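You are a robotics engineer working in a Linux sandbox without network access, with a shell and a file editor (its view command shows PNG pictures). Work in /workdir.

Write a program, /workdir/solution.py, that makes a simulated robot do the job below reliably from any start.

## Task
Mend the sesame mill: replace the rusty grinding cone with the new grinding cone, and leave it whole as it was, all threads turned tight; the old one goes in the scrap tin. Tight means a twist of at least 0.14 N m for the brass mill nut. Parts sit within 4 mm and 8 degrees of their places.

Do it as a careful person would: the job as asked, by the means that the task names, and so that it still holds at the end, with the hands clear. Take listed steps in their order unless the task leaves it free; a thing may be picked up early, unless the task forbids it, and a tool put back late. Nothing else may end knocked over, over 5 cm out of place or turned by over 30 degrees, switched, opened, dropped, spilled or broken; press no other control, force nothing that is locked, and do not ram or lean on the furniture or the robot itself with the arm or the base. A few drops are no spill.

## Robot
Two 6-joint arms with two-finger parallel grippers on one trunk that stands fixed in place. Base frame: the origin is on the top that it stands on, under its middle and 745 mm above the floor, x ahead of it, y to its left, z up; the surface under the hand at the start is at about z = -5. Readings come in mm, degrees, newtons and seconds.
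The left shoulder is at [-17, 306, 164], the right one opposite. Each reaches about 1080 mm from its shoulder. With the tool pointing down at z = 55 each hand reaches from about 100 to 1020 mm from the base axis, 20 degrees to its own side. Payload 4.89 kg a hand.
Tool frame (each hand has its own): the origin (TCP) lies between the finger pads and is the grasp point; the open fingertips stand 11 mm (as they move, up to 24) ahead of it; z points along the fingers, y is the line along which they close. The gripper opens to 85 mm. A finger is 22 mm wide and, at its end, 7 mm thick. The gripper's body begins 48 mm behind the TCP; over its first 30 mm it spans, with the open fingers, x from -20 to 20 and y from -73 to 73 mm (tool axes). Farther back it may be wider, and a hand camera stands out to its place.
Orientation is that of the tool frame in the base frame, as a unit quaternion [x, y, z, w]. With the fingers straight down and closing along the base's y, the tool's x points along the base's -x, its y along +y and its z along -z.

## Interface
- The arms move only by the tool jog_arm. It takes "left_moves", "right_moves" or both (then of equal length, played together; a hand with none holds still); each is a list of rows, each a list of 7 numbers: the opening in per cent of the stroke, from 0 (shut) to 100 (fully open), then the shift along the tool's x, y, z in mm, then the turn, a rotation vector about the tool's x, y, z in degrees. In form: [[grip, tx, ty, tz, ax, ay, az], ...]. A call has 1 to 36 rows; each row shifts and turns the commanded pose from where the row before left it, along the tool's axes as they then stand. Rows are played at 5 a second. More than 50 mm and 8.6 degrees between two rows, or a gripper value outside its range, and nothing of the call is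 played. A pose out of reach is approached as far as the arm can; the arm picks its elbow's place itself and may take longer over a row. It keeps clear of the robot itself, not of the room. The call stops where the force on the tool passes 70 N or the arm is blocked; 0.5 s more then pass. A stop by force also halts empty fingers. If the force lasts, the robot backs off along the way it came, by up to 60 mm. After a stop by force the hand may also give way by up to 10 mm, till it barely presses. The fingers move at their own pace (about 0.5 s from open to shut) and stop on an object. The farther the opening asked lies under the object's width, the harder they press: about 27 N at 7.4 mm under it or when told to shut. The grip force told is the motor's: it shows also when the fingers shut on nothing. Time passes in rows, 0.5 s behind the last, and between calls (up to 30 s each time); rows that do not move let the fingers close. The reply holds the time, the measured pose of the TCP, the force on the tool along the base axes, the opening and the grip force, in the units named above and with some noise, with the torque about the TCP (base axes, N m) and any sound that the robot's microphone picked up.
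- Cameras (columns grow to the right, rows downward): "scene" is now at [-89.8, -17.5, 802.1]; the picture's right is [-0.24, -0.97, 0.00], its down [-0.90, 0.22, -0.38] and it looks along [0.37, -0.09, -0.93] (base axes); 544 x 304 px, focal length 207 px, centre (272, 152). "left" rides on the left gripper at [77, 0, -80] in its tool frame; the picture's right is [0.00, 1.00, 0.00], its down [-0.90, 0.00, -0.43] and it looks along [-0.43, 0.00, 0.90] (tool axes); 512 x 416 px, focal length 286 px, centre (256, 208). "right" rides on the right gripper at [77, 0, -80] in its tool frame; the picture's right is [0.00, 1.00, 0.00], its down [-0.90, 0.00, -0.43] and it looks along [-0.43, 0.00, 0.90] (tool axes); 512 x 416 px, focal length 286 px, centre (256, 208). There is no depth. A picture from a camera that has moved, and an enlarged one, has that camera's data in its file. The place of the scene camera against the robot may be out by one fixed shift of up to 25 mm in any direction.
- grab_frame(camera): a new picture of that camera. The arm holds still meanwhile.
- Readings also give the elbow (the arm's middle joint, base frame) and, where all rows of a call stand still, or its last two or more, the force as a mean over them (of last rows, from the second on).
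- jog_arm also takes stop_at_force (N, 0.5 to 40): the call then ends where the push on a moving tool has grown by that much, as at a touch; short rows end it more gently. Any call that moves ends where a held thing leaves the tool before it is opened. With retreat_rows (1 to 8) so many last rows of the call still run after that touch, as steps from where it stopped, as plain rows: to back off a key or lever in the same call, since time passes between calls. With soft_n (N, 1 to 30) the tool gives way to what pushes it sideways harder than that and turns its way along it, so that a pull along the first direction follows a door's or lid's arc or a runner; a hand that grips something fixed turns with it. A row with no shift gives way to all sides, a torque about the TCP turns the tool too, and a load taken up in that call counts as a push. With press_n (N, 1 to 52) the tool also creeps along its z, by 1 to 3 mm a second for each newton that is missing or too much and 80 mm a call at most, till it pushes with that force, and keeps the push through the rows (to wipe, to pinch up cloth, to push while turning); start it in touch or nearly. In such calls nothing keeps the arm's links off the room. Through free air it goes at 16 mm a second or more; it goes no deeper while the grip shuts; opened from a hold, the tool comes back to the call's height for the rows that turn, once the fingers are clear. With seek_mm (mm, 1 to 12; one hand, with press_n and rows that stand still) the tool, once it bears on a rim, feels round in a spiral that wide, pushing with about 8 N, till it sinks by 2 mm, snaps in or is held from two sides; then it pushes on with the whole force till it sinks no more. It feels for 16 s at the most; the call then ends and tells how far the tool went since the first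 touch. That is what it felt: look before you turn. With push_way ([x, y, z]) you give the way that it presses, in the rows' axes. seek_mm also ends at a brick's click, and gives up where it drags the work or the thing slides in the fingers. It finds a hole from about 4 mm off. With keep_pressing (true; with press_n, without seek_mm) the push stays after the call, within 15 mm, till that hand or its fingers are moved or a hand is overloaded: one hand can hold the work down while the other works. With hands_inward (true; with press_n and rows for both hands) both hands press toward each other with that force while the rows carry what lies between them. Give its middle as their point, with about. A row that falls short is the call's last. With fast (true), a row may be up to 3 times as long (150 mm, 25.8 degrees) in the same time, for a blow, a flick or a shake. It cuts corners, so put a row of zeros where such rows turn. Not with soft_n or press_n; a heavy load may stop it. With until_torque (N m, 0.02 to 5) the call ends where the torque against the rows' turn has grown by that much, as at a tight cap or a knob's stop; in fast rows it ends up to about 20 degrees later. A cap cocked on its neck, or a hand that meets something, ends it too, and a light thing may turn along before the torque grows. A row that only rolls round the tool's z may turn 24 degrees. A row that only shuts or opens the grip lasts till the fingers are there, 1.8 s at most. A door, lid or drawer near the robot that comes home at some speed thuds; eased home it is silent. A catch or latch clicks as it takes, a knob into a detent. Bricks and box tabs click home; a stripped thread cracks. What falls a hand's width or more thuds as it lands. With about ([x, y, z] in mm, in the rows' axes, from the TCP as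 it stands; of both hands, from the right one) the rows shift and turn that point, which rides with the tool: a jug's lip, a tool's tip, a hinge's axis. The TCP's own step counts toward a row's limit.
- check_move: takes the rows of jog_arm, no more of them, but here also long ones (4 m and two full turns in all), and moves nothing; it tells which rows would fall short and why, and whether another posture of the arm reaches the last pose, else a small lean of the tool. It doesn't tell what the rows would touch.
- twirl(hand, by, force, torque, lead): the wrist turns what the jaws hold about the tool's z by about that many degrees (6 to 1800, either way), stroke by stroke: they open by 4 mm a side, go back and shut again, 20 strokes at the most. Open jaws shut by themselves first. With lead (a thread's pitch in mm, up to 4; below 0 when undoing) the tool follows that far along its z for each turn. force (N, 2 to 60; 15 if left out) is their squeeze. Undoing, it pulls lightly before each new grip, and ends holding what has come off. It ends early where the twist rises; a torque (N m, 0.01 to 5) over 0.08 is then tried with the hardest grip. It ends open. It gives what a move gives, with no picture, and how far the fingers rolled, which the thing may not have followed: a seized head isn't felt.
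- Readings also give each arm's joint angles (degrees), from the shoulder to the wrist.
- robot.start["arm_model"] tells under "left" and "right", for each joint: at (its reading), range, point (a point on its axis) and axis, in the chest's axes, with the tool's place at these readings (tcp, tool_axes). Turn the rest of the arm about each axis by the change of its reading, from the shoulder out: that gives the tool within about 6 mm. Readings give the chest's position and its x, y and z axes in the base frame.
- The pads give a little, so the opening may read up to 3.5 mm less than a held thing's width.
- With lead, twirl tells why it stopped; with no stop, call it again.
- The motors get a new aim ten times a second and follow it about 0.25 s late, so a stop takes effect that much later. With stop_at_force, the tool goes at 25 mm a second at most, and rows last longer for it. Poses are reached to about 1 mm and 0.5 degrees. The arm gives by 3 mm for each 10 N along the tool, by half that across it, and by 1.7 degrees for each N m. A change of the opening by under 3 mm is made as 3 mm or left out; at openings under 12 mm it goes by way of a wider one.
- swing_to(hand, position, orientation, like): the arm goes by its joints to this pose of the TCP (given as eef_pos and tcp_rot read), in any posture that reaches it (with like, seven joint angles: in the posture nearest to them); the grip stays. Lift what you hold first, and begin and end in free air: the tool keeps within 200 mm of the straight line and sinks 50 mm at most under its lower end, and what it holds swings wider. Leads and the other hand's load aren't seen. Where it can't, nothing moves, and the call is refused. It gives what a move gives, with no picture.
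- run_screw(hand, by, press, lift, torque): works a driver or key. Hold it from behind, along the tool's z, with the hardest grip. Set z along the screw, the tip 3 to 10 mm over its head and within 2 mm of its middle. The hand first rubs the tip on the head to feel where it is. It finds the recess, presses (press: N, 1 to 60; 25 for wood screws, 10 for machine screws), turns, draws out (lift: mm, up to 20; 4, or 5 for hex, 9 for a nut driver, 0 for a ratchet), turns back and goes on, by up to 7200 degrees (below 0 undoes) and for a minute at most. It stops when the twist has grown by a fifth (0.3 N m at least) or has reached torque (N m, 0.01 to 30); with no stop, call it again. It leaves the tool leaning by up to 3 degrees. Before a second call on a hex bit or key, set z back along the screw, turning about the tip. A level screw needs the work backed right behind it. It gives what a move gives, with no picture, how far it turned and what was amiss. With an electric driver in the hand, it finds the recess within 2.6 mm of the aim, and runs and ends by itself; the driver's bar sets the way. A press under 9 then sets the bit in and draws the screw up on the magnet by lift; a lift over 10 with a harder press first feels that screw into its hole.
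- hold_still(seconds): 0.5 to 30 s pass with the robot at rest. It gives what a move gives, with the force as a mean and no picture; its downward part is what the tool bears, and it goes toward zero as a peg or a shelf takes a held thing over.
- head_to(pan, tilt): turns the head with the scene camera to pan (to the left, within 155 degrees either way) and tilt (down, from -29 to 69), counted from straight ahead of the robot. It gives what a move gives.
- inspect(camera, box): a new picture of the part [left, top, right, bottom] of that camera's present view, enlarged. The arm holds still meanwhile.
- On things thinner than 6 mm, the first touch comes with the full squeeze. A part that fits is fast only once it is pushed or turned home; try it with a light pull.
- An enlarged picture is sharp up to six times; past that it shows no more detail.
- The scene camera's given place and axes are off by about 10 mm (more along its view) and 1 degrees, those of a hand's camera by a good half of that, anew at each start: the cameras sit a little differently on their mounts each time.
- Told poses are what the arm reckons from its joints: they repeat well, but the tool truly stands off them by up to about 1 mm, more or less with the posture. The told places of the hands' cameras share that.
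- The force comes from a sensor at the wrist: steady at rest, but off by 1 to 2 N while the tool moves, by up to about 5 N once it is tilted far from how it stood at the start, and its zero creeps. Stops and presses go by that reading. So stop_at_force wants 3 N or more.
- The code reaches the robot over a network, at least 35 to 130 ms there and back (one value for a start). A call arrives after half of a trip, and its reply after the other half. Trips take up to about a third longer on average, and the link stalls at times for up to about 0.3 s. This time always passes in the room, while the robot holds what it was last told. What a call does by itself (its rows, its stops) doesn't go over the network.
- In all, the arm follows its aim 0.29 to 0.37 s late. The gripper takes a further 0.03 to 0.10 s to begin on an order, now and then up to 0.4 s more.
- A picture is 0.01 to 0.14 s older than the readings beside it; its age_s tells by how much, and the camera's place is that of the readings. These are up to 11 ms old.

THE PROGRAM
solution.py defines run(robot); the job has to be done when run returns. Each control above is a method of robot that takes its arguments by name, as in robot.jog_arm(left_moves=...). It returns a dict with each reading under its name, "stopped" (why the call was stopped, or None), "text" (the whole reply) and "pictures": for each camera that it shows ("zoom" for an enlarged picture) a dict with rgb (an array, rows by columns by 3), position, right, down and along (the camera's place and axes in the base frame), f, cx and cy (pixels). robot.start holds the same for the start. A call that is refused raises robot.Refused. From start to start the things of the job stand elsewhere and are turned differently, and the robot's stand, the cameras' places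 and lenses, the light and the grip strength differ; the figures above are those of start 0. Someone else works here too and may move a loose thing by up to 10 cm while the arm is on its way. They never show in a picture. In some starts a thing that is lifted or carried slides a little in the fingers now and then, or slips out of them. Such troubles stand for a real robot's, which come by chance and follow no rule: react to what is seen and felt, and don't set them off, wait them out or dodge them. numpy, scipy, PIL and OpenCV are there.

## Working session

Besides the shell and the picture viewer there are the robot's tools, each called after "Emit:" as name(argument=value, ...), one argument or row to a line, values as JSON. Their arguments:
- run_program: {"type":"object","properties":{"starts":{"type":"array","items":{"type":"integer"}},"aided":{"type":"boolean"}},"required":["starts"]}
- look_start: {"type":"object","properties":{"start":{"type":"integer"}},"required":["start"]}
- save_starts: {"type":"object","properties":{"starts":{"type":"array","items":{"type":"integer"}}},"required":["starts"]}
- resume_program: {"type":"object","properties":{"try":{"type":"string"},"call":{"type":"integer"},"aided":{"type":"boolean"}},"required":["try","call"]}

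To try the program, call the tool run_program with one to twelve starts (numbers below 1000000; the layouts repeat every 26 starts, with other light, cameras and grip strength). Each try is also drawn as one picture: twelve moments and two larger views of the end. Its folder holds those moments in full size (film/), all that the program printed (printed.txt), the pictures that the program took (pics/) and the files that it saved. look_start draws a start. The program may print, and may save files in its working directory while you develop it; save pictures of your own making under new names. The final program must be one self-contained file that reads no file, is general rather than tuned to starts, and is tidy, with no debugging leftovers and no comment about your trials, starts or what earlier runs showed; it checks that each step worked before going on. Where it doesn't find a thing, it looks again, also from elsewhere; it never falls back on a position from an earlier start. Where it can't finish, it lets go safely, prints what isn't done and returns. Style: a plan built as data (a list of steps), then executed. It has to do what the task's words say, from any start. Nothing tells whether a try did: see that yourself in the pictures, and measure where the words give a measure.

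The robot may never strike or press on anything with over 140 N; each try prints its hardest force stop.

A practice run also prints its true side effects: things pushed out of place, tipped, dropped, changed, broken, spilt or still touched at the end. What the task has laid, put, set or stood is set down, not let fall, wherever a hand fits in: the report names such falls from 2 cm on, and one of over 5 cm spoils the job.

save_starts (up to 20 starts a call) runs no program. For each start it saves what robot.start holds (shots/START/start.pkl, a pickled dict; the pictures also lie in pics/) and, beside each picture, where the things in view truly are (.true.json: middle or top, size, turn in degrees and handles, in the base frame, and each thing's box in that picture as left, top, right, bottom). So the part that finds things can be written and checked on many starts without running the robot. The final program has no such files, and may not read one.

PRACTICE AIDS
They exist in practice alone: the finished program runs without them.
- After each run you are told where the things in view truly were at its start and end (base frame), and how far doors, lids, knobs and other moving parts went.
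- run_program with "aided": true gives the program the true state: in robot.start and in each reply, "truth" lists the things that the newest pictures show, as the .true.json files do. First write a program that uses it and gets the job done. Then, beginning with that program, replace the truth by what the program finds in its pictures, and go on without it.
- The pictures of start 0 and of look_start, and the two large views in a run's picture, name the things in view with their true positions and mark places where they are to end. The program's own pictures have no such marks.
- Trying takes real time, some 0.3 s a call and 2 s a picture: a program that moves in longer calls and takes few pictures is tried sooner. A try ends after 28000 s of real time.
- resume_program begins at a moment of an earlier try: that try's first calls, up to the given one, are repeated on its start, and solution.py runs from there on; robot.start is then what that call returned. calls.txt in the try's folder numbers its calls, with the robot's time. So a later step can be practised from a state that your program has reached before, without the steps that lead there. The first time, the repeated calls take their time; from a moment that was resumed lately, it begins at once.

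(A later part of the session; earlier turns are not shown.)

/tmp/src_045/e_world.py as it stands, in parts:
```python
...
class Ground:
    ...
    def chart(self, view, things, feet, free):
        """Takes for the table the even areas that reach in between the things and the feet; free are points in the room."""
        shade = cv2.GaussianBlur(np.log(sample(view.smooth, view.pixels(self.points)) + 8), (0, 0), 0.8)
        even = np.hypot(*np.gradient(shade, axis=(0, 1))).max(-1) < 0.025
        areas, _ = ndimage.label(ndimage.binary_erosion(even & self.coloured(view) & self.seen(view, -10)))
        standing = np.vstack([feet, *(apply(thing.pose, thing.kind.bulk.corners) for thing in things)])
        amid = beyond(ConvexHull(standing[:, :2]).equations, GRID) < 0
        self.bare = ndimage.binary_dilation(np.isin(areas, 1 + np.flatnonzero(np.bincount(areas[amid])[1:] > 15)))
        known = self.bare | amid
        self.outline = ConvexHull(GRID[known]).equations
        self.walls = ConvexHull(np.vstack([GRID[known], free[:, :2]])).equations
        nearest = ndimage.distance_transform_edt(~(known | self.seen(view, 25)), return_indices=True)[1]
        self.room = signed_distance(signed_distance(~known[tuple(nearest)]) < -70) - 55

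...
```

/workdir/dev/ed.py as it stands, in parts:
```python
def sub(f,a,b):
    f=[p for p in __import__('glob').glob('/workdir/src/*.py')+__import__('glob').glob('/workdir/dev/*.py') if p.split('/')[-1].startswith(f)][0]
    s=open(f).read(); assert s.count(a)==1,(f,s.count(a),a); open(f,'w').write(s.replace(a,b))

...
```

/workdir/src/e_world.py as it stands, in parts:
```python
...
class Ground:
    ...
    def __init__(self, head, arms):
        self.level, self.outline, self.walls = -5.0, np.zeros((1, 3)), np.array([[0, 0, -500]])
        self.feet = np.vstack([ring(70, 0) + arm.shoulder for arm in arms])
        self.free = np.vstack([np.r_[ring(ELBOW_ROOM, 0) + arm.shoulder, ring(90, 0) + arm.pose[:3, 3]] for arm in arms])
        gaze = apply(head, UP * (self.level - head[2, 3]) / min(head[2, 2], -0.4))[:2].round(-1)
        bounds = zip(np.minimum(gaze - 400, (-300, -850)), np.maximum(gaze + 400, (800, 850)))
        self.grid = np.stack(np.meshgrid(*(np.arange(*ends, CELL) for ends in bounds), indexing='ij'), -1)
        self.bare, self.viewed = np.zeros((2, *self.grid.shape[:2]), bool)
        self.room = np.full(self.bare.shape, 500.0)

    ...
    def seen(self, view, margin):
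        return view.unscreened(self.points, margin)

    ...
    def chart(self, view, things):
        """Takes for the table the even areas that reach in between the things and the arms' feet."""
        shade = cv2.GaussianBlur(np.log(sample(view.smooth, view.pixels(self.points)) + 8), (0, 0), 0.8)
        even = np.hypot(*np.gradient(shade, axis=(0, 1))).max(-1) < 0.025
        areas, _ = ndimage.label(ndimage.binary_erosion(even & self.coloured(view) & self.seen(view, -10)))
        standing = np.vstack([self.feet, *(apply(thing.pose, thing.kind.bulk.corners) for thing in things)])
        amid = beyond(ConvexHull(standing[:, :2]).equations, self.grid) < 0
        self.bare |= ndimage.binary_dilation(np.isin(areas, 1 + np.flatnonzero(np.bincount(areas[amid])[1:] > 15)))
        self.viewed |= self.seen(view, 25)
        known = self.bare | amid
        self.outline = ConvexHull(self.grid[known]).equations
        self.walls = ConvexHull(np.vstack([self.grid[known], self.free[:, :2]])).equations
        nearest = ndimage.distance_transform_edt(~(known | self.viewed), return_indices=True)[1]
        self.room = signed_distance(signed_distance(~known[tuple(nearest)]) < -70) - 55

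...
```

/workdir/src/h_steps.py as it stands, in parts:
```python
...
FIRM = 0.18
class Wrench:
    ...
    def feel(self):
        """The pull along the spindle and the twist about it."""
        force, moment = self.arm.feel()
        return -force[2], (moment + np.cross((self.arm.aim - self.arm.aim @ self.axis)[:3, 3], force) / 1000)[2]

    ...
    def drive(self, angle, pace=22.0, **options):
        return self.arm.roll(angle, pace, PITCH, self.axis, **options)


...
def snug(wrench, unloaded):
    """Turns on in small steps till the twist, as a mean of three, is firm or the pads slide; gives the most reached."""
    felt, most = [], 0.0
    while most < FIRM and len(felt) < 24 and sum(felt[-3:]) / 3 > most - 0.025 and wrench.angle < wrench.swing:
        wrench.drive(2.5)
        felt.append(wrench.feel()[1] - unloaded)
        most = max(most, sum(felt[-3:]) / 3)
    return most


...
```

```bash
cd /workdir && grep -n "#59[0-9]\|#60[0-9]" runs/057_start26/log.txt | cut -c1-200; grep -il "crack" runs/*/log.txt | head; grep -o "sound[^ ]* .*" runs/057_start26/log.txt | head
```

```text
955:     #590 t1694.6 jog_ l7 g0 {'until_torque': 0.1} [165.8, 1451.4, 209.6] F[-0.4, 0.0, 0.2] M[0.04, 0.14, 0.09] w28.0 f39.8 r-23.2  
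957:     #591 t1695.9 jog_ l3 g0  [165.8, 1451.4, 209.6] F[1.4, -0.1, -0.1] M[0.06, 0.11, 0.05] w28.0 f40.0 r-23.2  
958:     #592 t1697.2 jog_ l2 g48  [165.8, 1451.4, 209.6] F[0.9, -0.4, -0.4] M[0.09, 0.08, 0.09] w40.7 f0.1 r-23.1  
959:     #593 t1698.9 jog_ l5 g48  [169.6, 1450.6, 210.1] F[1.1, -0.1, 0.1] M[0.02, 0.1, 0.12] w40.7 f0.0 r9.2  
960:     #594 t1699.8 jog_ l1 g48  [169.8, 1450.5, 209.9] F[1.0, -0.2, -0.1] M[0.05, 0.09, 0.11] w40.7 f0.1 r9.1  
961:     #595 t1700.8 jog_ l1 g48  [168.9, 1451.7, 209.8] F[0.7, -0.6, 0.0] M[0.09, 0.06, 0.08] w40.7 f0.0 r9.1  
962:     #596 t1702.1 jog_ l3 g48  [168.9, 1451.7, 209.9] F[0.9, -0.6, 0.1] M[0.07, 0.07, 0.09] w40.7 f0.1 r9.1  
963:     #597 t1703.4 jog_ l2 g0  [168.8, 1451.7, 209.9] F[0.9, 0.0, 0.6] M[0.04, 0.1, 0.11] w28.8 f39.5 r9.1  
964:     #598 t1705.5 jog_ l7 g0 {'until_torque': 0.1} [166.1, 1452.1, 210.0] F[2.7, 4.7, 0.7] M[0.14, 0.15, 0.16] w28.8 f40.3 r-23.0  
966:     #599 t1706.8 jog_ l3 g0  [166.1, 1452.1, 210.0] F[2.8, 4.5, 0.4] M[0.12, 0.11, 0.15] w28.8 f39.8 r-23.0  
967:     #600 t1708.6 jog_ l2 g48  [166.4, 1452.0, 210.0] F[1.8, 0.0, -0.1] M[0.02, 0.19, 0.14] w40.7 f0.0 r-23.2  
969:     #601 t1710.5 jog_ l5 g48  [169.1, 1450.5, 209.5] F[0.7, -0.3, -0.4] M[0.09, 0.08, 0.1] w40.7 f0.2 r9.3  
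970:     #602 t1711.4 jog_ l1 g48  [168.9, 1450.7, 209.5] F[1.0, -0.3, 0.0] M[0.05, 0.09, 0.11] w40.7 f0.1 r9.2  
971:     #603 t1712.3 jog_ l1 g48  [168.9, 1450.7, 209.5] F[1.0, -0.3, 0.0] M[0.06, 0.09, 0.12] w40.7 f0.1 r9.2  
972:     #604 t1713.2 jog_ l1 g48  [168.9, 1450.7, 209.6] F[0.8, -0.1, 0.0] M[0.04, 0.07, 0.1] w40.7 f0.0 r9.2  
973:     #605 t1714.1 jog_ l1 g48  [169.1, 1451.7, 209.3] F[1.1, -0.4, -0.1] M[0.07, 0.09, 0.11] w40.7 f0.1 r9.2  
974:     #606 t1715.5 jog_ l3 g48  [169.1, 1451.7, 209.4] F[1.2, -0.3, 0.0] M[0.05, 0.11, 0.13] w40.7 f0.1 r9.2  
975:     #607 t1716.8 jog_ l2 g0  [169.0, 1451.5, 209.6] F[1.2, -0.9, -0.2] M[0.11, 0.12, 0.14] w28.8 f39.9 r8.7  
977:     #608 t1718.4 jog_ l7 g0 {'until_torque': 0.1} [167.7, 1452.1, 209.7] F[0.6, 1.9, 0.3] M[0.07, 0.21, 0.24] w28.4 f39.6 r-7.0 STOP stopped in row 5 (left hand): the torque grew by the amount as
980:     #609 t1719.3 jog_ l1 g0  [167.6, 1452.1, 209.6] F[2.1, 4.1, 0.3] M[0.1, 0.13, 0.39] w28.4 f40.1 r-8.8  
```

```bash
cd /workdir && cat src/f_move.py src/g_look.py
```

```text
from e_world import *

# ---------------------------------------------------------------- moving clear of everything

OVERHEAD = 300.0
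UPRIGHT_REACH = 770.0
REACHING_OUT = -48.0
Parking = namedtuple('Parking', 'reach height most_heading')
PARKINGS = [Parking(220, 450, 70), Parking(220, 580, 110), Parking(380, 580, 70), Parking(170, 710, 110)]


def least_gap(obstacle, balls):
    return (obstacle.distance(balls[..., :3]) - balls[..., 3]).min(-1)


def crowding(bench, arm, stances, obstacles, load=True):
    """For each stance, the least gap to an obstacle or a joint's end, and a cost.

    The cost grows as any gap shrinks, where the arm enters room that is not known to be free, and near snags.
    """
    links, hand, slack = bench.balls(arm, stances, load)
    moving, trunk = np.concatenate([links[:, 2:], hand], 1), links[:, None, :14]
    head = Balls(np.r_[bench.head.pose[:3, 3], 90])
    gaps = [least_gap(MAST, moving) - 10, *(least_gap(obstacle, moving) for obstacle in (head, *obstacles))]
    gaps.append((moving[..., 2] - moving[..., 3]).min(1) - bench.ground.level)
    gaps.append((norm(hand[:, :, None, :3] - trunk[..., :3]) - hand[:, :, None, 3] - trunk[..., 3]).min((1, 2)) - 33)
    gaps = np.array([*gaps, 2 * slack])
    costs = np.exp(-np.maximum(gaps, -50) / 12).sum(0) + 3 * ramp(gaps[0], 14, 4)
    costs += 3 * ramp(least_gap(bench.ground, np.concatenate([links[:, -8:], hand], 1)), 30, -60)
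    outside = (beyond(bench.ground.walls, moving) + moving[..., 3]).max(1)
    costs += 3 * np.maximum(outside / 35 + 1, 0) ** 2 + 30 * ramp(outside, -8, 15)
    for snag in arm.snags:
        costs += 19 * ramp(norm(links - arm.postures(snag[None])[1])[:, -8:].mean(1), 120, 30)
    return gaps.min(0), costs


def rate(bench, arm, poses, but=(), start=None):
    """For each pose, the cost of having the hand there and of turning it so; infinite where it has no room."""
    stances = np.array([arm.stance(pose) for pose in poses])
    gaps, costs = crowding(bench, arm, stances, bench.obstacles(arm, but), load=False)
    turning = abs(stances - arm.stance(arm.aim if start is None else start))[:, 3:].sum(1)
    reached = abs(arm.postures(stances)[0] - poses).max((1, 2)) < 0.01
    return np.where(reached & (gaps > -3) & (costs < 36), costs + 6 * ramp(gaps, 1.5, -3) + turning / 600, np.inf)


def cheapest(options, costs, purpose):
    if min(costs, default=np.inf) == np.inf:
        raise Cramped(f'the hand has no room to {purpose}')
    return options[int(np.argmin(costs))]


def stepped(corners, fineness=1):
    """The stances, one a row, along straight legs between corners, with a halt at each."""
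    legs = [corners[0][None]]
    for start, end in zip(corners, corners[1:]):
        rows = int(np.ceil(max(norm((end - start)[:3]) / 42, abs(end - start)[3:].sum() / 8 + norm((end - start)[:2]) / 60)))
        if rows:
            legs += [np.linspace(start, end, rows * fineness + 1)[1:], np.tile(end, (fineness, 1))]
    return np.vstack(legs)


def ways(arm, start, end):
    yield [start, end]
    outward = ((start + end) / 2)[:2] - arm.shoulder[:2]
    for height in (130, 200, 270, 340, 410, 480):
        if height > min(start[2], end[2]):
            up, over = (np.r_[stance[:2], max(stance[2], height), stance[3:]] for stance in (start, end))
            yield [start, up, over, end]
            for place in (arm.shoulder[:2] + 450 * outward / norm(outward), arm.shoulder[:2] + (300, 300 * arm.side)):
                yield [start, up, np.r_[place, height, start[3:]], np.r_[place, height, end[3:]], over, end]


def best_way(bench, arm, candidates, obstacles):
    """The cheapest list of corners along which nothing is touched, with its cost; loads stay low and well over the table."""
    best = np.inf, None
    for corners in candidates:
        stances = stepped(corners, 3)
        if 0.05 * len(stances) < best[0]:
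            gaps, costs = crowding(bench, arm, stances, obstacles)
            if bench.held and arm is bench.arm:
                costs += stances[:, 2] / 3000 + 0.3 * ramp(beyond(bench.ground.outline, stances), -150, 0)
            ends = min(gaps[0], gaps[-1], 8)
            cost = (costs + 0.05).sum() + 10 * max(ends - gaps.min(), 0)
            if gaps.min() > min(ends, 0) - 4 and cost < best[0]:
                best = cost, corners
    return best


def follow(arm, corners):
    if corners is None:
        raise Cramped(f'the {arm.name} arm has no clear way')
    poses = list(arm.postures(stepped(corners))[0])
    arm.jog(poses[1:] or poses)
    if apart(arm.pose, poses[-1]) > 5:
        arm.snags.append(corners[-1])
        raise Setback(f'the {arm.name} hand fell short of its goal')


def make_way(bench, swept):
    """Moves the idle arm off the room that the working arm needs, and as far as may be from over the mill."""
    idle = bench.idle
    start = idle.stance(idle.aim)
    over_mill = Balls(*(np.r_[bench.mill.pose[:2, 3], height, 120] for height in (290, 400, 510)))

    def room(stance, needed=swept):
        return least_gap(needed, np.concatenate(bench.balls(idle, stance[None])[:2], 1))[0]

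    def hindrance(stance):
        return 300 * np.exp(-room(stance) / 30) + 100 * np.exp(-max(room(stance, over_mill), 0) / 40)

    def parked(heading, reach, height):
        place = idle.shoulder + apply(turn(z=idle.side * heading), (reach, idle.side * WRIST_ASIDE, 0))
        return np.r_[place[:2], height, 0, 0, start[5]]

    if room(start) > 60:
        return
    ends = [(parked(heading, reach, height), 4 * max(abs(heading) - 70, 0))
            for reach, height, most in PARKINGS for heading in range(-most, most + 1, 10)]
    up = np.r_[start[:2], max(start[2], 400), start[3:]]
    detours = [[], *([parked(heading, 420, 500)] for heading in (-20, 10, 40))]
    least, corners = hindrance(start) - 10, [start]
    for bother, end in sorted(((hindrance(end) + extra, end) for end, extra in ends), key=lambda option: option[0]):
        if bother < least and room(end) > room(start):
            cost, way = best_way(bench, idle, [[start, up, *detour, end] for detour in detours],
                                 [*bench.standing(), bench.body(bench.arm)])
            if cost / 3 + bother < least:
                least, corners = cost / 3 + bother, way
    if room(corners[-1]) < 15:
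        raise Cramped(f'the {idle.name} arm cannot get out of the way')
    if len(corners) > 1:
        follow(idle, corners)


def travel(bench, pose, then=()):
    """Brings the working hand to a pose; then lists poses that it will go on to, which also need room."""
    arm = bench.arm
    _, corners = best_way(bench, arm, ways(arm, arm.stance(arm.aim), arm.stance(pose)), bench.obstacles(arm))
    if corners is not None:
        stances = np.vstack([stepped(corners), *map(arm.stance, then)])
        make_way(bench, Balls(*bench.balls(arm, stances)[:2]))
    follow(arm, corners)


def facing(arm, point, distance, wrist):
    """The tool's pose that has the point that far ahead of it, with this pitch, lean and roll."""
    return arm.postures(np.r_[point, wrist][None])[0][0] @ shift(z=-distance)


def all_round(arm, point):
    return [facing(arm, point, 0, (0, 0, roll)) for roll in range(-150, 151, 30)]


def far_off(arm, point):
    """Tells whether the hand cannot get over a point, and has to lean out towards it."""
    return norm((point - arm.shoulder)[:2]) > UPRIGHT_REACH


def reaching_out(arm, point):
    """Poses that lean towards a far point, aimed to either side of it so that a held part leaves it in view."""
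    return [facing(arm, point, OVERHEAD, (pitch, 0, 0)) @ shift(y=side) for pitch in (-30, -42) for side in (-120, 120)]


def hover(bench, point):
    """Brings the hand high over a point, or near there, turned as suits the arm; tells whether there was room."""
    arm, over = bench.arm, np.r_[point[:2], OVERHEAD + 80 * bool(bench.held)]
    choices = [[pose for spot in spots for pose in all_round(arm, spot)] for spots in ([over], over + ring(110, 0, 8))]
    if far_off(arm, point):
        choices.append(reaching_out(arm, point))
    for poses in choices:
        costs = rate(bench, arm, poses)
        if min(costs) < 5:
            with suppress(Cramped):
                travel(bench, poses[int(np.argmin(costs))])
                return True
    return False
from f_move import *

# ---------------------------------------------------------------- finding and measuring

SEEN, SURELY_SEEN = 0.42, 0.5
EASY_REACH = 480.0
SIDES = range(0, 360, 30)
LOOKOUTS = [(190, (0, 0, 0)), (150, (22, 0, 30)), (150, (-6, 22, -30)),
            *((125, (0, 0, roll)) for roll in (-135, -45, 45, 135))]


def leeway(bench, camera, thing, pose):
    """How far a thing may be off a supposed pose: along x, y and z, and turned about them."""
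    if thing not in bench.parts and not camera.calibrated:
        return 10, 10, 20, 0.003, 0.003, 10
    if bench.on_spindle(pose):
        return 5, 5, 3, *[1 if thing is bench.crank else 0.02] * 2, 10
    if bench.on_mill(pose):
        return 10, 10, 10, 10, 10, 10
    if tilt_of(pose) > 10:
        return 10, 10, 0.5, 3, 3, 10
    return 10, 10, 0.003, 0.003, 0.003, 10


def measure(bench, camera, thing, poses, radius):
    """Takes a close-up and fits the thing within radius mm of any of the poses: the pose or None, and its agreement."""
    view = bench.close_up(camera, thing, poses, radius + 3)
    fits = []
    for tilt in {round(tilt_of(pose) / 20) for pose in poses}:
        alike = [pose for pose in poses if round(tilt_of(pose) / 20) == tilt]
        spread = leeway(bench, camera, thing, alike[0])
        if spread[2] > 10:
            alike = [shift(*share * (view.eye - pose[:3, 3])) @ pose for pose in alike for share in (0, -0.03, 0.03)]
        fits.append(match(view, thing.kind.shape, alike, radius, spread))
    pose, score = max(fits, key=lambda fit: fit[1])
    if thing in (bench.tin, bench.leaflet):
        pose = shift(*view.on_plane(view.pixels(pose[:3, 3]), bench.ground.level)) @ turn(z=yaw_of(pose))
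    return pose if score > SEEN else None, score


def resting_poses(bench, camera, thing, place):
    level = bench.floor(place) if thing in bench.parts else bench.ground.level
    return thing.kind.resting(camera.pose[:3, 3], place, level, 7.5)


def spot(bench, camera, thing):
    """Looks all over a camera's view for a thing: its pose, or None."""
    shape, boxes = thing.kind.shape, [None]
    if camera is bench.head and thing in bench.parts:
        boxes = [np.r_[left, top, left + 0.4, top + 0.4] * np.tile(camera.size, 2)
                 for left, top in product((0.14, 0.46), (0.13, 0.45))]
    found = [sighting for box in boxes for sighting in
             sightings(bench.picture(camera, thing, box), thing.kind, bench.ground.level, bench.ground.likelihood)]
    places, fits = [], [(None, 0.0)]
    for pose, score in sorted(found, key=lambda sighting: -sighting[1]):
        place = apply(pose, shape.middle)
        if score > 0.08 and len(places) < 4 and fits[-1][1] < 0.6 and all(norm(place - other) > 30 for other in places):
            places.append(place)
            fits.append(measure(bench, camera, thing, resting_poses(bench, camera, thing, place), max(35, 8 * shape.grain)))
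    pose, score = max(fits, key=lambda fit: fit[1])
    return pose if score > SURELY_SEEN or not camera.calibrated else None


def look_round(bench, thing):
    """Looks for a thing with the head as it stands, then turned to either side; tells whether it was found."""
    if bench.note(thing, spot(bench, bench.head, thing)):
        return True
    pan, tilt = bench.link.readings['head pan, tilt']
    for side in (-80, 80):
        bench.turn_head(side, tilt)
        if bench.note(thing, spot(bench, bench.head, thing)):
            break
    bench.turn_head(pan, tilt)
    return thing.pose is not None


def discover(bench, thing):
    """Finds a thing while the arms stay where they are; gives the camera that sees it."""
    if look_round(bench, thing):
        return bench.head
    for arm, roll in product((bench.arm, bench.idle), (0, -120, 120)):
        if arm.aim[2, 3] > 300:
            arm.roll(roll - arm.stance(arm.aim)[5])
            if bench.note(thing, spot(bench, arm.camera, thing)):
                return arm.camera
    raise Setback(f'the {thing.name} is nowhere to be seen')


def places_to_look(bench, thing):
    """Where a thing was last, where the head camera takes it to be, and then all over the table."""
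    last = next(pose for pose in (thing.pose, thing.last_pose, bench.tin.pose) if pose is not None)[:3, 3]
    yield last
    grid = bench.ground.points[20::40, 10::40].reshape(-1, 3)
    for count, point in enumerate(sorted(grid[bench.ground.likelihood(grid) == 1], key=lambda point: norm(point - last))):
        pose = None if count % 3 else spot(bench, bench.head, thing)
        if pose is not None:
            yield pose[:3, 3]
        yield point


def wedged_nut(bench, views):
    """The nut's pose if the views show brass between the cone and the hopper's wall, else None."""
    poses = [bench.mill.pose @ turn(z=heading) @ WEDGED for heading in range(0, 360, 3)]
    points = np.array([apply(pose, lathe((5, 10), (13, 7), (13, 14), sides=12)) for pose in poses])
    seen = [view.unscreened(points) for view in views]
    brass = [sample(view.hues['brass'], view.pixels(points)) for view in views]
    shares = np.multiply(seen, brass).sum((0, 2)) / (np.sum(seen, (0, 2)) + 1)
    return poses[shares.argmax()] if shares.max() > 0.35 else None


def fell_on_mill(bench, part):
    """Looks from all sides whether a part lost near the mill sits or hangs on the spindle or lies in the hopper."""
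    arm, mill = bench.arm, bench.mill.pose
    if part.last_pose is None or norm((part.last_pose - mill)[:2, 3]) > 200:
        return False
    seat, kind = bench.seat(part), part.kind
    rise = min(kind.entry, 15)
    guesses = [([seat @ shift(z=z) @ turn(z=yaw) for z in (0, rise) for yaw in range(0, kind.rests[0][1], 6)], 4),
               (kind.tumbled(apply(seat, (0, 0, rise + 10)), (0, 0, 8), 40), 12)]
    if part is not bench.nut:
        guesses.append((kind.tumbled(apply(mill, (0, 0, HOPPER_TOP + 5)), kind.shape.middle, 160), 45))
    stations, views, best = all_round(arm, apply(mill, (0, 0, OVERHEAD)))[::3], [], (None, SURELY_SEEN)
    if far_off(arm, seat[:3, 3]):
        stations = reaching_out(arm, seat[:3, 3])
    part.pose = None
    for station in compress(stations, rate(bench, arm, stations) < 5):
        travel(bench, station)
        part.pose = seat
        views.append(bench.picture(arm.camera, part))
        best = max(best, *(measure(bench, arm.camera, part, *guess) for guess in guesses), key=lambda fit: fit[1])
        part.pose = best[0]
    if views and part is bench.nut and part.pose is None:
        part.pose = wedged_nut(bench, views)
    return part.pose is not None


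def find(bench, thing):
    """Searches for a thing with the hand camera; the light tin may have been shifted by a part that lies by it."""
    for count, point in enumerate(places_to_look(bench, thing)):
        pose = spot(bench, bench.arm.camera, thing) if hover(bench, point) else None
        if pose is not None and thing in bench.parts and bench.tin.distance(pose[:3, 3]) < 120:
            confirm(bench, bench.tin, 30)
        if bench.note(thing, pose) or count == 0 and fell_on_mill(bench, thing):
            return
    raise Cramped(f'the {thing.name} is nowhere to be seen')


def confirm(bench, thing, radius=12):
    """Measures a thing anew with the hand camera; tells whether it is in view.

    From the side a square looks like its mirror image, so there only turns near the known one are tried.
    """
    camera, pose = bench.arm.camera, thing.pose
    if thing not in bench.parts:
        poses = [pose @ turn(z=yaw) for yaw in (0, -5, 5)]
    elif bench.on_spindle(pose):
        has_stayed(bench, bench.mill)
        upright = shift(*thing.pose[:3, 3]) @ turn(z=yaw_of(thing.pose))
        poses, radius = [upright @ turn(z=yaw) @ turn(y=SAG * (thing is bench.crank)) for yaw in thing.kind.yaws], 4
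    elif bench.on_mill(pose):
        poses = [pose]
    else:
        poses = [pose, *resting_poses(bench, camera, thing, thing.middle)]
    if camera.pose[2, 3] < apply(pose, thing.kind.shape.corners)[:, 2].max() + 30:
        poses = [other for other in poses if norm(rotvec(inv(pose) @ other)) < 20]
    if bench.note(thing, measure(bench, camera, thing, poses, radius)[0]) or bench.note(thing, spot(bench, camera, thing)):
        return True
    if thing in bench.parts:
        thing.lose()
    return False


def has_stayed(bench, thing):
    """Measures the mill or the tin anew, and tells whether it is about where it was; then the hand is where it was, too."""
    before, station = thing.pose, bench.arm.aim
    if far_off(bench.arm, thing.middle) or not confirm(bench, thing):
        find(bench, thing)
        if apart(before, thing.pose) < 20:
            travel(bench, station)
    return apart(before, thing.pose) < 20


def orient_mill(bench, camera):
    """The board looks the same from either end: takes the end that the crank points to for its front."""
    mill, crank = bench.mill, bench.crank
    crank.pose = bench.seat(crank)
    pose, _ = measure(bench, camera, crank, [crank.pose @ turn(z=yaw) @ turn(y=SAG) for yaw in range(0, 360, 6)], 6)
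    if pose is not None:
        if abs(yaw_of(inv(mill.pose) @ pose)) > 90:
            mill.pose = mill.pose @ turn(z=180)
        crank.pose = bench.seat(crank) @ turn(z=yaw_of(inv(mill.pose) @ pose))
    elif camera.calibrated:
        raise Setback('the crank is not seen on the mill')


def survey(bench):
    """Finds the things roughly, and the bare table between them."""
    camera = discover(bench, bench.mill)
    orient_mill(bench, camera)
    drop = (bench.ground.level - bench.mill.pose[2, 3]) * UP
    bench.note(bench.mill, shift(*drop) @ bench.mill.pose)
    if camera is bench.head:
        bench.correct_head(drop)
    discover(bench, bench.tin)
    bench.ground.chart(bench.picture(bench.head), [bench.mill, bench.tin])
    look_round(bench, bench.leaflet)
    bench.note(bench.new_cone, spot(bench, bench.head, bench.new_cone))


def fit_camera(views, sights, level_pose, whole):
    """The hand camera's error and the mill's pose that agree with every view; sights are the mill's poses as seen."""
    camera, shape = views[0].camera, MILL.shape

    def unpack(values):
        return (camera.error @ shift(*values[:3]) @ turn(*values[3:6]),
                shift(*values[6:9]) @ level_pose @ turn(z=values[9]))

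    def misses(values):
        error, pose = unpack(values)
        return np.concatenate([(view.pixels(apply(pose, shape.points[::20]), view.told @ error)
                                - view.pixels(apply(sight, shape.points[::20]))).ravel()
                               for view, sight in zip(views, sights)])

    def layout(values):
        error, pose = unpack(rough + values)
        return [(view, view.told @ error, *item) for view in views
                for item in [(shape, pose)] + whole * [(NUT.shape, pose @ shift(z=NUT.seat))]]

    rough = least_squares(misses, np.zeros(10)).x
    return unpack(rough + fit_edges(layout, np.full(10, 3.0), (3, 3, 2, 1.5, 1, 0.7, 0.5, 0.5)))


def lookouts(bench, arm, side):
    rim = apply(bench.mill.pose, (0, 0, HOPPER_TOP))
    pitch, farther = (REACHING_OUT, 50) if far_off(arm, rim) else (0, 0)
    return [facing(arm, rim, distance + farther, apply(shift(pitch) @ turn(z=side), wrist)) for distance, wrist in LOOKOUTS]


def lookout_costs(bench, arm):
    return [rate(bench, arm, lookouts(bench, arm, side)).sum() for side in SIDES]


def calibrate(bench):
    """Looks at the mill from several sides to learn how the hand camera sits, and so where the mill truly stands."""
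    arm, mill = bench.arm, bench.mill
    arm.opening = STROKE
    side = cheapest(SIDES, lookout_costs(bench, arm), 'look at the mill')
    views, sights = [], []
    for index in range(len(LOOKOUTS)):
        poses = lookouts(bench, arm, side)
        travel(bench, poses[index], poses)
        view = bench.close_up(arm.camera, mill, [mill.pose], 15 if index else 60)
        sight, score = match(view, MILL.shape, [mill.pose @ turn(z=yaw) for yaw in range(-12, 13, 4)],
                             30 if index else 60, (10, 10, 10, 1, 1, 10))
        if score < SEEN:
            find(bench, mill)
            raise Setback('the mill is not where it was')
        views.append(view)
        sights.append(sight)
        bench.note(mill, shift(*sight[:3, 3]) @ turn(z=yaw_of(sight)))
    alone = sum(agreement(view, MILL.shape, sight) for view, sight in zip(views, sights))
    before = arm.camera.error
    arm.camera.error, pose = fit_camera(views, sights, mill.pose, whole=not bench.idle.camera.calibrated)
    if sum(agreement(view, MILL.shape, pose) for view in views) < 0.7 * alone:
        arm.camera.error = before
        raise Setback('the views of the mill do not agree')
    arm.camera.calibrated, bench.ground.level = True, pose[2, 3]
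    bench.note(mill, pose)


def pick_arm(bench):
    """Puts the arm with most room to work."""
    things = [thing for thing in (bench.mill, bench.tin, bench.new_cone) if thing.pose is not None]
    sites = np.array([thing.middle + rise * UP for thing, rise in zip(things, (110, 80, 40))])

    def bother(arm):
        at_mill, *others = (rate(bench, arm, all_round(arm, site), bench.parts) for site in sites)
        return (min(at_mill.max() + min(lookout_costs(bench, arm)) / 3, 20) + sum(min(*costs, 3) for costs in others)
                + abs(norm(sites - arm.shoulder) - EASY_REACH).sum() / 200
                - 30 * arm.camera.calibrated + 100 * bench.cramped.count(arm))

    if things and not bench.held:
        bench.arm, bench.idle = sorted((bench.arm, bench.idle), key=bother)
        if bench.idle.camera.calibrated and not bench.arm.camera.calibrated:
            calibrate(bench)


def take_bearings(bench):
    """Calibrates the working hand's camera, and corrects the head camera by it."""
    mill = bench.mill
    sight, _ = measure(bench, bench.head, mill, [mill.pose], 45)
    calibrate(bench)
    if sight is not None and apart(mill.pose, sight) < 0.07 * apart(mill.pose, bench.head.pose):
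        offset = (mill.pose - sight)[:3, 3]
        bench.correct_head(offset)
        bench.ground.slide(offset)
        for thing in set(bench.standing()) - {mill, bench.crank}:
            thing.pose = thing.kind.laid(thing.pose, thing.middle + offset, bench.ground.level)
    for part in (bench.nut, bench.rusty_cone):
        part.pose = bench.seat(part)
    orient_mill(bench, bench.arm.camera)
```

```bash
cd /workdir && cat > /tmp/e.py <<'EOF'
import sys; sys.path.insert(0,'dev')
from ed import *
sub('h_', '''    """Turns on in small steps till the twist, as a mean of three, is firm or the pads slide; gives the most reached."""
    felt, most = [], 0.0
    while most < FIRM and len(felt) < 24 and sum(felt[-3:]) / 3 > most - 0.025 and wrench.angle < wrench.swing:
        wrench.drive(2.5)
        felt.append(wrench.feel()[1] - unloaded)
        most = max(most, sum(felt[-3:]) / 3)
    return most
''', '''    """Turns on in small steps till the twist is firm or the pads slide; gives the most reached.

    The twist is the mean of the last three readings; while there are fewer, it is taken for less than they tell.
    """
    felt, twist, most = [], 0.0, 0.0
    while most < FIRM and len(felt) < 24 and twist > most - 0.025 and wrench.angle < wrench.swing:
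        wrench.drive(2.5)
        felt.append(wrench.feel()[1] - unloaded)
        twist = max(sum(felt[-3:]) / 3, np.mean(felt[-3:]) - 0.05)
        most = max(most, twist)
    return most
''')
sub('e_', '''        self.bare, self.viewed = np.zeros((2, *self.grid.shape[:2]), bool)
''', '''        self.bare = np.zeros(self.grid.shape[:2], bool)
''')
sub('e_', '''        self.bare |= ndimage.binary_dilation(np.isin(areas, 1 + np.flatnonzero(np.bincount(areas[amid])[1:] > 15)))
        self.viewed |= self.seen(view, 25)
''', '''        self.bare = ndimage.binary_dilation(np.isin(areas, 1 + np.flatnonzero(np.bincount(areas[amid])[1:] > 15)))
''')
sub('e_', "~(known | self.viewed)", "~(known | self.seen(view, 25))")
EOF
python /tmp/e.py && diff <(sed -n '/def chart/,/def update/p' src/e_world.py) <(sed -n '/def chart/,/def update/p' dev/src_045_backup/e_world.py); grep -n "viewed\|chart(" src/*.py; python build.py
```

```text
1,2c1,2
<     def chart(self, view, things):
<         """Takes for the table the even areas that reach in between the things and the arms' feet."""
---
>     def chart(self, view, things, feet, free):
>         """Takes for the table the even areas that reach in between the things and the feet; free are points in the room."""
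6,7c6,7
<         standing = np.vstack([self.feet, *(apply(thing.pose, thing.kind.bulk.corners) for thing in things)])
<         amid = beyond(ConvexHull(standing[:, :2]).equations, self.grid) < 0
---
>         standing = np.vstack([feet, *(apply(thing.pose, thing.kind.bulk.corners) for thing in things)])
>         amid = beyond(ConvexHull(standing[:, :2]).equations, GRID) < 0
10,11c10,11
<         self.outline = ConvexHull(self.grid[known]).equations
<         self.walls = ConvexHull(np.vstack([self.grid[known], self.free[:, :2]])).equations
---
>         self.outline = ConvexHull(GRID[known]).equations
>         self.walls = ConvexHull(np.vstack([GRID[known], free[:, :2]])).equations
src/e_world.py:48:    def chart(self, view, things):
src/g_look.py:205:    bench.ground.chart(bench.picture(bench.head), [bench.mill, bench.tin])
2204 lines
```

Emit:
run_program(
  starts=[208,104,156,11,5,15,3,24,31,203,253,0],
  aided=true,
)

```text
start 208: the program ran to its end; ended at 1702 s after 1112 calls; force stops 0; side effects: none; picture: runs/058_start208/film.png
truly, at the start (base frame, mm): sesame mill middle [168.0, 1456.0, 98.0], turned -91.0 degrees; new grinding cone middle [389.0, 1381.0, 48.0], turned 110.0 degrees; mill crank middle [167.0, 1413.0, 186.0], turned -91.0 degrees; rusty grinding cone middle [168.0, 1456.0, 132.0], turned -91.0 degrees; scrap tin top [117.0, 1172.0, 2.0], turned -127.0 degrees; seeder cover middle [308.0, 85.0, 11.0], turned -90.0 degrees; bean seeder leaflet middle [561.0, -172.0, 131.0], turned -90.0 degrees; seeder drum middle [272.0, -170.0, 26.0], turned -90.0 degrees; radish seed tin middle [635.0, 408.0, 53.0], turned -90.0 degrees
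truly, at the end (base frame, mm): sesame mill middle [168.0, 1456.0, 98.0], turned -92.0 degrees; new grinding cone middle [168.0, 1456.0, 132.0], turned 89.0 degrees; mill crank middle [167.0, 1412.0, 186.0], turned -91.0 degrees; brass mill nut middle [168.0, 1456.0, 190.0], turned -75.0 degrees; rusty grinding cone middle [129.0, 1179.0, 52.0], turned -97.0 degrees; scrap tin top [117.0, 1172.0, 2.0], turned -127.0 degrees; seeder cover middle [308.0, 85.0, 11.0], turned -90.0 degrees; scrap tin middle [117.0, 1172.0, 13.0], turned -127.0 degrees; bean seeder leaflet middle [561.0, -172.0, 131.0], turned -90.0 degrees; seeder drum middle [272.0, -170.0, 26.0], turned -90.0 degrees
The nut is tight: 0.47 N m.
calls 1112 cpu 169

start 104: the program ran to its end; ended at 588 s after 541 calls; force stops 0; side effects: none; picture: runs/058_start104/film.png
truly, at the start (base frame, mm): sesame mill middle [168.0, 1456.0, 97.0], turned -91.0 degrees; mill crank middle [167.0, 1413.0, 185.0], turned -91.0 degrees; scrap tin top [117.0, 1172.0, 1.0], turned -127.0 degrees; seeder cover middle [308.0, 85.0, 10.0], turned -90.0 degrees; bean seeder leaflet middle [561.0, -172.0, 130.0], turned -90.0 degrees; seed brush middle [164.0, 97.0, 10.0], turned -90.0 degrees; seed roller middle [163.0, 11.0, 10.0], turned -90.0 degrees
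truly, at the end (base frame, mm): sesame mill middle [168.0, 1456.0, 97.0], turned -91.0 degrees; mill crank middle [167.0, 1413.0, 185.0], turned -91.0 degrees; scrap tin top [117.0, 1172.0, 1.0], turned -127.0 degrees; seeder cover middle [308.0, 85.0, 10.0], turned -90.0 degrees; bean seeder leaflet middle [561.0, -172.0, 130.0], turned -90.0 degrees; seed brush middle [164.0, 97.0, 10.0], turned -90.0 degrees; seed roller middle [163.0, 11.0, 10.0], turned -90.0 degrees
Setback: the mill is nowhere to be seen.
Setback: the mill is nowhere to be seen.
Setback: the mill is nowhere to be seen.
Setback: the mill is nowhere to be seen.
Setback: the mill is nowhere to be seen.
Setback: the mill is nowhere to be seen.
Setback: the mill is nowhere to be seen.
Setback: the mill is nowhere to be seen.
Setback: the mill is nowhere to be seen.
Setback: the mill is nowhere to be seen.
Not done: find the mill and the scrap tin; measure the mill; have the new cone standing re
calls 541 cpu 343

start 156: the program ran to its end; ended at 562 s after 530 calls; force stops 0; side effects: none; picture: runs/058_start156/film.png
truly, at the start (base frame, mm): sesame mill middle [168.0, 1456.0, 96.0], turned -91.0 degrees; new grinding cone middle [389.0, 1381.0, 47.0], turned 110.0 degrees; mill crank middle [167.0, 1413.0, 184.0], turned -91.0 degrees; scrap tin top [117.0, 1172.0, 1.0], turned -127.0 degrees; seeder cover middle [308.0, 85.0, 10.0], turned -90.0 degrees; shed crock middle [598.0, 828.0, 72.0], turned -90.0 degrees; bean seeder leaflet middle [561.0, -172.0, 129.0], turned -90.0 degrees
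truly, at the end (base frame, mm): sesame mill middle [168.0, 1456.0, 96.0], turned -91.0 degrees; new grinding cone middle [389.0, 1381.0, 47.0], turned 110.0 degrees; mill crank middle [167.0, 1413.0, 184.0], turned -91.0 degrees; scrap tin top [117.0, 1172.0, 1.0], turned -127.0 degrees; shed crock middle [598.0, 828.0, 72.0], turned -90.0 degrees; seeder cover middle [308.0, 85.0, 10.0], turned -90.0 degrees; bean seeder leaflet middle [561.0, -172.0, 129.0], turned -90.0 degrees
Setback: the mill is nowhere to be seen.
Setback: the mill is nowhere to be seen.
Setback: the mill is nowhere to be seen.
Setback: the mill is nowhere to be seen.
Setback: the mill is nowhere to be seen.
Setback: the mill is nowhere to be seen.
Setback: the mill is nowhere to be seen.
Setback: the mill is nowhere to be seen.
Setback: the mill is nowhere to be seen.
Setback: the mill is nowhere to be seen.
Not done: find the mill and the scrap tin; measure the mill; have the new cone standing re
calls 530 cpu 334

start 11: the program ran to its end; ended at 616 s after 323 calls; force stops 0; side effects: none; picture: runs/058_start11/film.png
truly, at the start (base frame, mm): sesame mill middle [209.0, 183.0, 94.0], turned -55.0 degrees; new grinding cone middle [275.0, -48.0, 45.0], turned -98.0 degrees; mill crank middle [234.0, 147.0, 182.0], turned -55.0 degrees; brass mill nut middle [209.0, 183.0, 187.0], turned -55.0 degrees; rusty grinding cone middle [209.0, 183.0, 128.0], turned -55.0 degrees; scrap tin top [89.0, -185.0, -1.0], turned -108.0 degrees; sesame mill leaflet middle [486.0, 365.0, 127.0], turned -93.0 degrees
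truly, at the end (base frame, mm): sesame mill middle [209.0, 183.0, 94.0], turned -55.0 degrees; new grinding cone middle [209.0, 183.0, 128.0], turned -56.0 degrees; mill crank middle [234.0, 147.0, 182.0], turned -56.0 degrees; brass mill nut middle [209.0, 183.0, 187.0], turned -47.0 degrees; rusty grinding cone middle [98.0, -175.0, 49.0], turned -78.0 degrees; scrap tin top [89.0, -185.0, -1.0], turned -108.0 degrees; scrap tin middle [89.0, -185.0, 10.0], turned -108.0 degrees
The nut is tight: 0.20 N m.
calls 323 cpu 106

start 5: the program ran to its end; ended at 572 s after 321 calls; force stops 0; side effects: none; picture: runs/058_start5/film.png
truly, at the start (base frame, mm): sesame mill middle [206.0, 41.0, 90.0], turned -72.0 degrees; new grinding cone middle [351.0, -100.0, 40.0], turned -176.0 degrees; mill crank middle [220.0, 0.0, 178.0], turned -72.0 degrees; brass mill nut middle [206.0, 41.0, 182.0], turned -72.0 degrees; rusty grinding cone middle [206.0, 41.0, 124.0], turned -72.0 degrees; scrap tin top [132.0, -185.0, -6.0], turned -102.0 degrees; sesame mill leaflet middle [450.0, 271.0, 123.0], turned -94.0 degrees; shed crock middle [557.0, -576.0, 66.0], turned -87.0 degrees
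truly, at the end (base frame, mm): sesame mill middle [206.0, 41.0, 90.0], turned -72.0 degrees; new grinding cone middle [206.0, 41.0, 124.0], turned -161.0 degrees; mill crank middle [221.0, 0.0, 178.0], turned -72.0 degrees; brass mill nut middle [206.0, 41.0, 182.0], turned -58.0 degrees; rusty grinding cone middle [134.0, -199.0, 44.0], turned -102.0 degrees; scrap tin top [132.0, -185.0, -6.0], turned -102.0 degrees; scrap tin middle [132.0, -185.0, 5.0], turned -102.0 degrees
The nut is tight: 0.20 N m.
calls 321 cpu 97

start 15: the program ran to its end; ended at 617 s after 317 calls; force stops 0; side effects: none; picture: runs/058_start15/film.png
truly, at the start (base frame, mm): sesame mill middle [220.0, 219.0, 95.0], turned -74.0 degrees; new grinding cone middle [193.0, -51.0, 46.0], turned 108.0 degrees; mill crank middle [232.0, 177.0, 184.0], turned -74.0 degrees; brass mill nut middle [220.0, 219.0, 188.0], turned -74.0 degrees; rusty grinding cone middle [220.0, 219.0, 129.0], turned -74.0 degrees; scrap tin top [94.0, -205.0, 0.0], turned -73.0 degrees
truly, at the end (base frame, mm): sesame mill middle [220.0, 219.0, 95.0], turned -74.0 degrees; new grinding cone middle [220.0, 219.0, 129.0], turned 107.0 degrees; mill crank middle [233.0, 177.0, 184.0], turned -73.0 degrees; brass mill nut middle [220.0, 219.0, 188.0], turned -52.0 degrees; rusty grinding cone middle [95.0, -193.0, 50.0], turned -73.0 degrees; scrap tin top [94.0, -205.0, 0.0], turned -73.0 degrees; scrap tin middle [94.0, -205.0, 11.0], turned -73.0 degrees
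The nut is tight: 0.20 N m.
calls 317 cpu 112

start 3: the program ran to its end; ended at 643 s after 351 calls; force stops 0; side effects: none; picture: runs/058_start3/film.png
truly, at the start (base frame, mm): sesame mill middle [180.0, -116.0, 96.0], turned 131.0 degrees; new grinding cone middle [158.0, 108.0, 47.0], turned -138.0 degrees; mill crank middle [152.0, -83.0, 185.0], turned 131.0 degrees; brass mill nut middle [180.0, -116.0, 189.0], turned 131.0 degrees; rusty grinding cone middle [180.0, -116.0, 130.0], turned 131.0 degrees; scrap tin top [234.0, 286.0, 1.0], turned 78.0 degrees
truly, at the end (base frame, mm): sesame mill middle [180.0, -116.0, 96.0], turned 131.0 degrees; new grinding cone middle [180.0, -115.0, 130.0], turned -140.0 degrees; mill crank middle [151.0, -83.0, 185.0], turned 130.0 degrees; brass mill nut middle [180.0, -116.0, 189.0], turned 65.0 degrees; rusty grinding cone middle [236.0, 273.0, 51.0], turned 77.0 degrees; scrap tin top [234.0, 286.0, 1.0], turned 78.0 degrees; scrap tin middle [234.0, 286.0, 12.0], turned 78.0 degrees
The nut is tight: 0.18 N m.
calls 351 cpu 114

start 24: the program ran to its end; ended at 610 s after 317 calls; force stops 0; side effects: none; picture: runs/058_start24/film.png
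truly, at the start (base frame, mm): sesame mill middle [200.0, 24.0, 96.0], turned -99.0 degrees; new grinding cone middle [353.0, -165.0, 47.0], turned 79.0 degrees; mill crank middle [193.0, -19.0, 185.0], turned -99.0 degrees; brass mill nut middle [200.0, 24.0, 189.0], turned -99.0 degrees; rusty grinding cone middle [200.0, 24.0, 130.0], turned -99.0 degrees; scrap tin top [54.0, -221.0, 1.0], turned -80.0 degrees; shed crock middle [572.0, -458.0, 73.0], turned -87.0 degrees
truly, at the end (base frame, mm): sesame mill middle [200.0, 24.0, 96.0], turned -99.0 degrees; new grinding cone middle [200.0, 24.0, 130.0], turned 81.0 degrees; mill crank middle [194.0, -19.0, 184.0], turned -99.0 degrees; brass mill nut middle [200.0, 24.0, 189.0], turned -71.0 degrees; rusty grinding cone middle [61.0, -232.0, 51.0], turned -111.0 degrees; scrap tin top [54.0, -221.0, 1.0], turned -80.0 degrees; scrap tin middle [54.0, -221.0, 12.0], turned -80.0 degrees
The nut is tight: 0.20 N m.
calls 317 cpu 111

start 31: the program ran to its end; ended at 623 s after 329 calls; force stops 0; side effects: none; picture: runs/058_start31/film.png
truly, at the start (base frame, mm): sesame mill middle [206.0, 41.0, 94.0], turned -72.0 degrees; new grinding cone middle [351.0, -100.0, 45.0], turned -176.0 degrees; mill crank middle [220.0, 0.0, 183.0], turned -72.0 degrees; brass mill nut middle [206.0, 41.0, 187.0], turned -72.0 degrees; rusty grinding cone middle [206.0, 41.0, 128.0], turned -72.0 degrees; scrap tin top [132.0, -185.0, -1.0], turned -102.0 degrees; sesame mill leaflet middle [450.0, 271.0, 128.0], turned -94.0 degrees
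truly, at the end (base frame, mm): sesame mill middle [206.0, 41.0, 94.0], turned -72.0 degrees; new grinding cone middle [206.0, 41.0, 128.0], turned -162.0 degrees; mill crank middle [220.0, 0.0, 183.0], turned -72.0 degrees; brass mill nut middle [206.0, 41.0, 187.0], turned -43.0 degrees; rusty grinding cone middle [134.0, -198.0, 49.0], turned -102.0 degrees; scrap tin top [132.0, -185.0, -1.0], turned -102.0 degrees; scrap tin middle [132.0, -185.0, 10.0], turned -102.0 degrees
Setback: the fingers did not close on the nut as they should.
The nut is tight: 0.19 N m.
calls 329 cpu 108

start 203: the program ran to its end; ended at 793 s after 393 calls; force stops 0; side effects: none; picture: runs/058_start203/film.png
truly, at the start (base frame, mm): sesame mill middle [184.0, 54.0, 98.0], turned -136.0 degrees; new grinding cone middle [220.0, -111.0, 49.0], turned 106.0 degrees; mill crank middle [153.0, 24.0, 187.0], turned -136.0 degrees; brass mill nut middle [184.0, 54.0, 191.0], turned -136.0 degrees; rusty grinding cone middle [184.0, 54.0, 132.0], turned -136.0 degrees; scrap tin top [85.0, -220.0, 3.0], turned -113.0 degrees; shed crock middle [557.0, -460.0, 75.0], turned -91.0 degrees
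truly, at the end (base frame, mm): sesame mill middle [184.0, 54.0, 98.0], turned -136.0 degrees; new grinding cone middle [184.0, 54.0, 132.0], turned 134.0 degrees; mill crank middle [153.0, 24.0, 187.0], turned -136.0 degrees; brass mill nut middle [184.0, 54.0, 191.0], turned -140.0 degrees; rusty grinding cone middle [85.0, -206.0, 53.0], turned -172.0 degrees; scrap tin top [85.0, -220.0, 3.0], turned -113.0 degrees; scrap tin middle [85.0, -220.0, 14.0], turned -113.0 degrees
Setback: stopped in row 10 (left hand): the held thing left the tool; the commanded pose is now the measured one.
Setback: the fingers did not close on the crank as they should.
The nut is tight: 0.19 N m.
calls 393 cpu 243

start 253: the program ran to its end; ended at 735 s after 378 calls; force stops 0; side effects: none; picture: runs/058_start253/film.png
truly, at the start (base frame, mm): sesame mill middle [197.0, 173.0, 91.0], turned -107.0 degrees; new grinding cone middle [367.0, -109.0, 41.0], turned 111.0 degrees; mill crank middle [185.0, 132.0, 179.0], turned -107.0 degrees; brass mill nut middle [197.0, 173.0, 183.0], turned -107.0 degrees; rusty grinding cone middle [197.0, 173.0, 124.0], turned -107.0 degrees; scrap tin top [78.0, -154.0, -5.0], turned -68.0 degrees; sesame mill leaflet middle [458.0, 269.0, 124.0], turned -73.0 degrees
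truly, at the end (base frame, mm): sesame mill middle [197.0, 173.0, 91.0], turned -107.0 degrees; new grinding cone middle [197.0, 173.0, 124.0], turned 164.0 degrees; mill crank middle [186.0, 131.0, 179.0], turned -106.0 degrees; brass mill nut middle [197.0, 173.0, 183.0], turned -76.0 degrees; rusty grinding cone middle [77.0, -165.0, 45.0], turned -99.0 degrees; scrap tin top [78.0, -154.0, -5.0], turned -68.0 degrees; scrap tin middle [78.0, -154.0, 6.0], turned -68.0 degrees
Setback: stopped in row 1 (right hand): the held thing left the tool; the commanded pose is now the measured one.
The nut is tight: 0.20 N m.
calls 378 cpu 145

start 0: the program ran to its end; ended at 715 s after 373 calls; force stops 0; side effects: none; picture: runs/058_start0/film.png
truly, at the start (base frame, mm): sesame mill middle [238.0, -258.0, 95.0], turned 89.0 degrees; new grinding cone middle [17.0, -183.0, 45.0], turned -70.0 degrees; mill crank middle [240.0, -215.0, 183.0], turned 89.0 degrees; brass mill nut middle [238.0, -258.0, 187.0], turned 89.0 degrees; rusty grinding cone middle [238.0, -258.0, 129.0], turned 89.0 degrees; scrap tin top [290.0, 25.0, -1.0], turned 53.0 degrees
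truly, at the end (base frame, mm): sesame mill middle [238.0, -258.0, 95.0], turned 89.0 degrees; new grinding cone middle [238.0, -258.0, 129.0], turned -91.0 degrees; mill crank middle [239.0, -215.0, 183.0], turned 89.0 degrees; brass mill nut middle [238.0, -258.0, 187.0], turned 54.0 degrees; rusty grinding cone middle [301.0, 32.0, 49.0], turned 114.0 degrees; scrap tin top [290.0, 25.0, -1.0], turned 53.0 degrees; scrap tin middle [290.0, 25.0, 10.0], turned 53.0 degrees
Setback: the fingers did not close on the nut as they should.
The nut is tight: 0.19 N m.
calls 373 cpu 127
```

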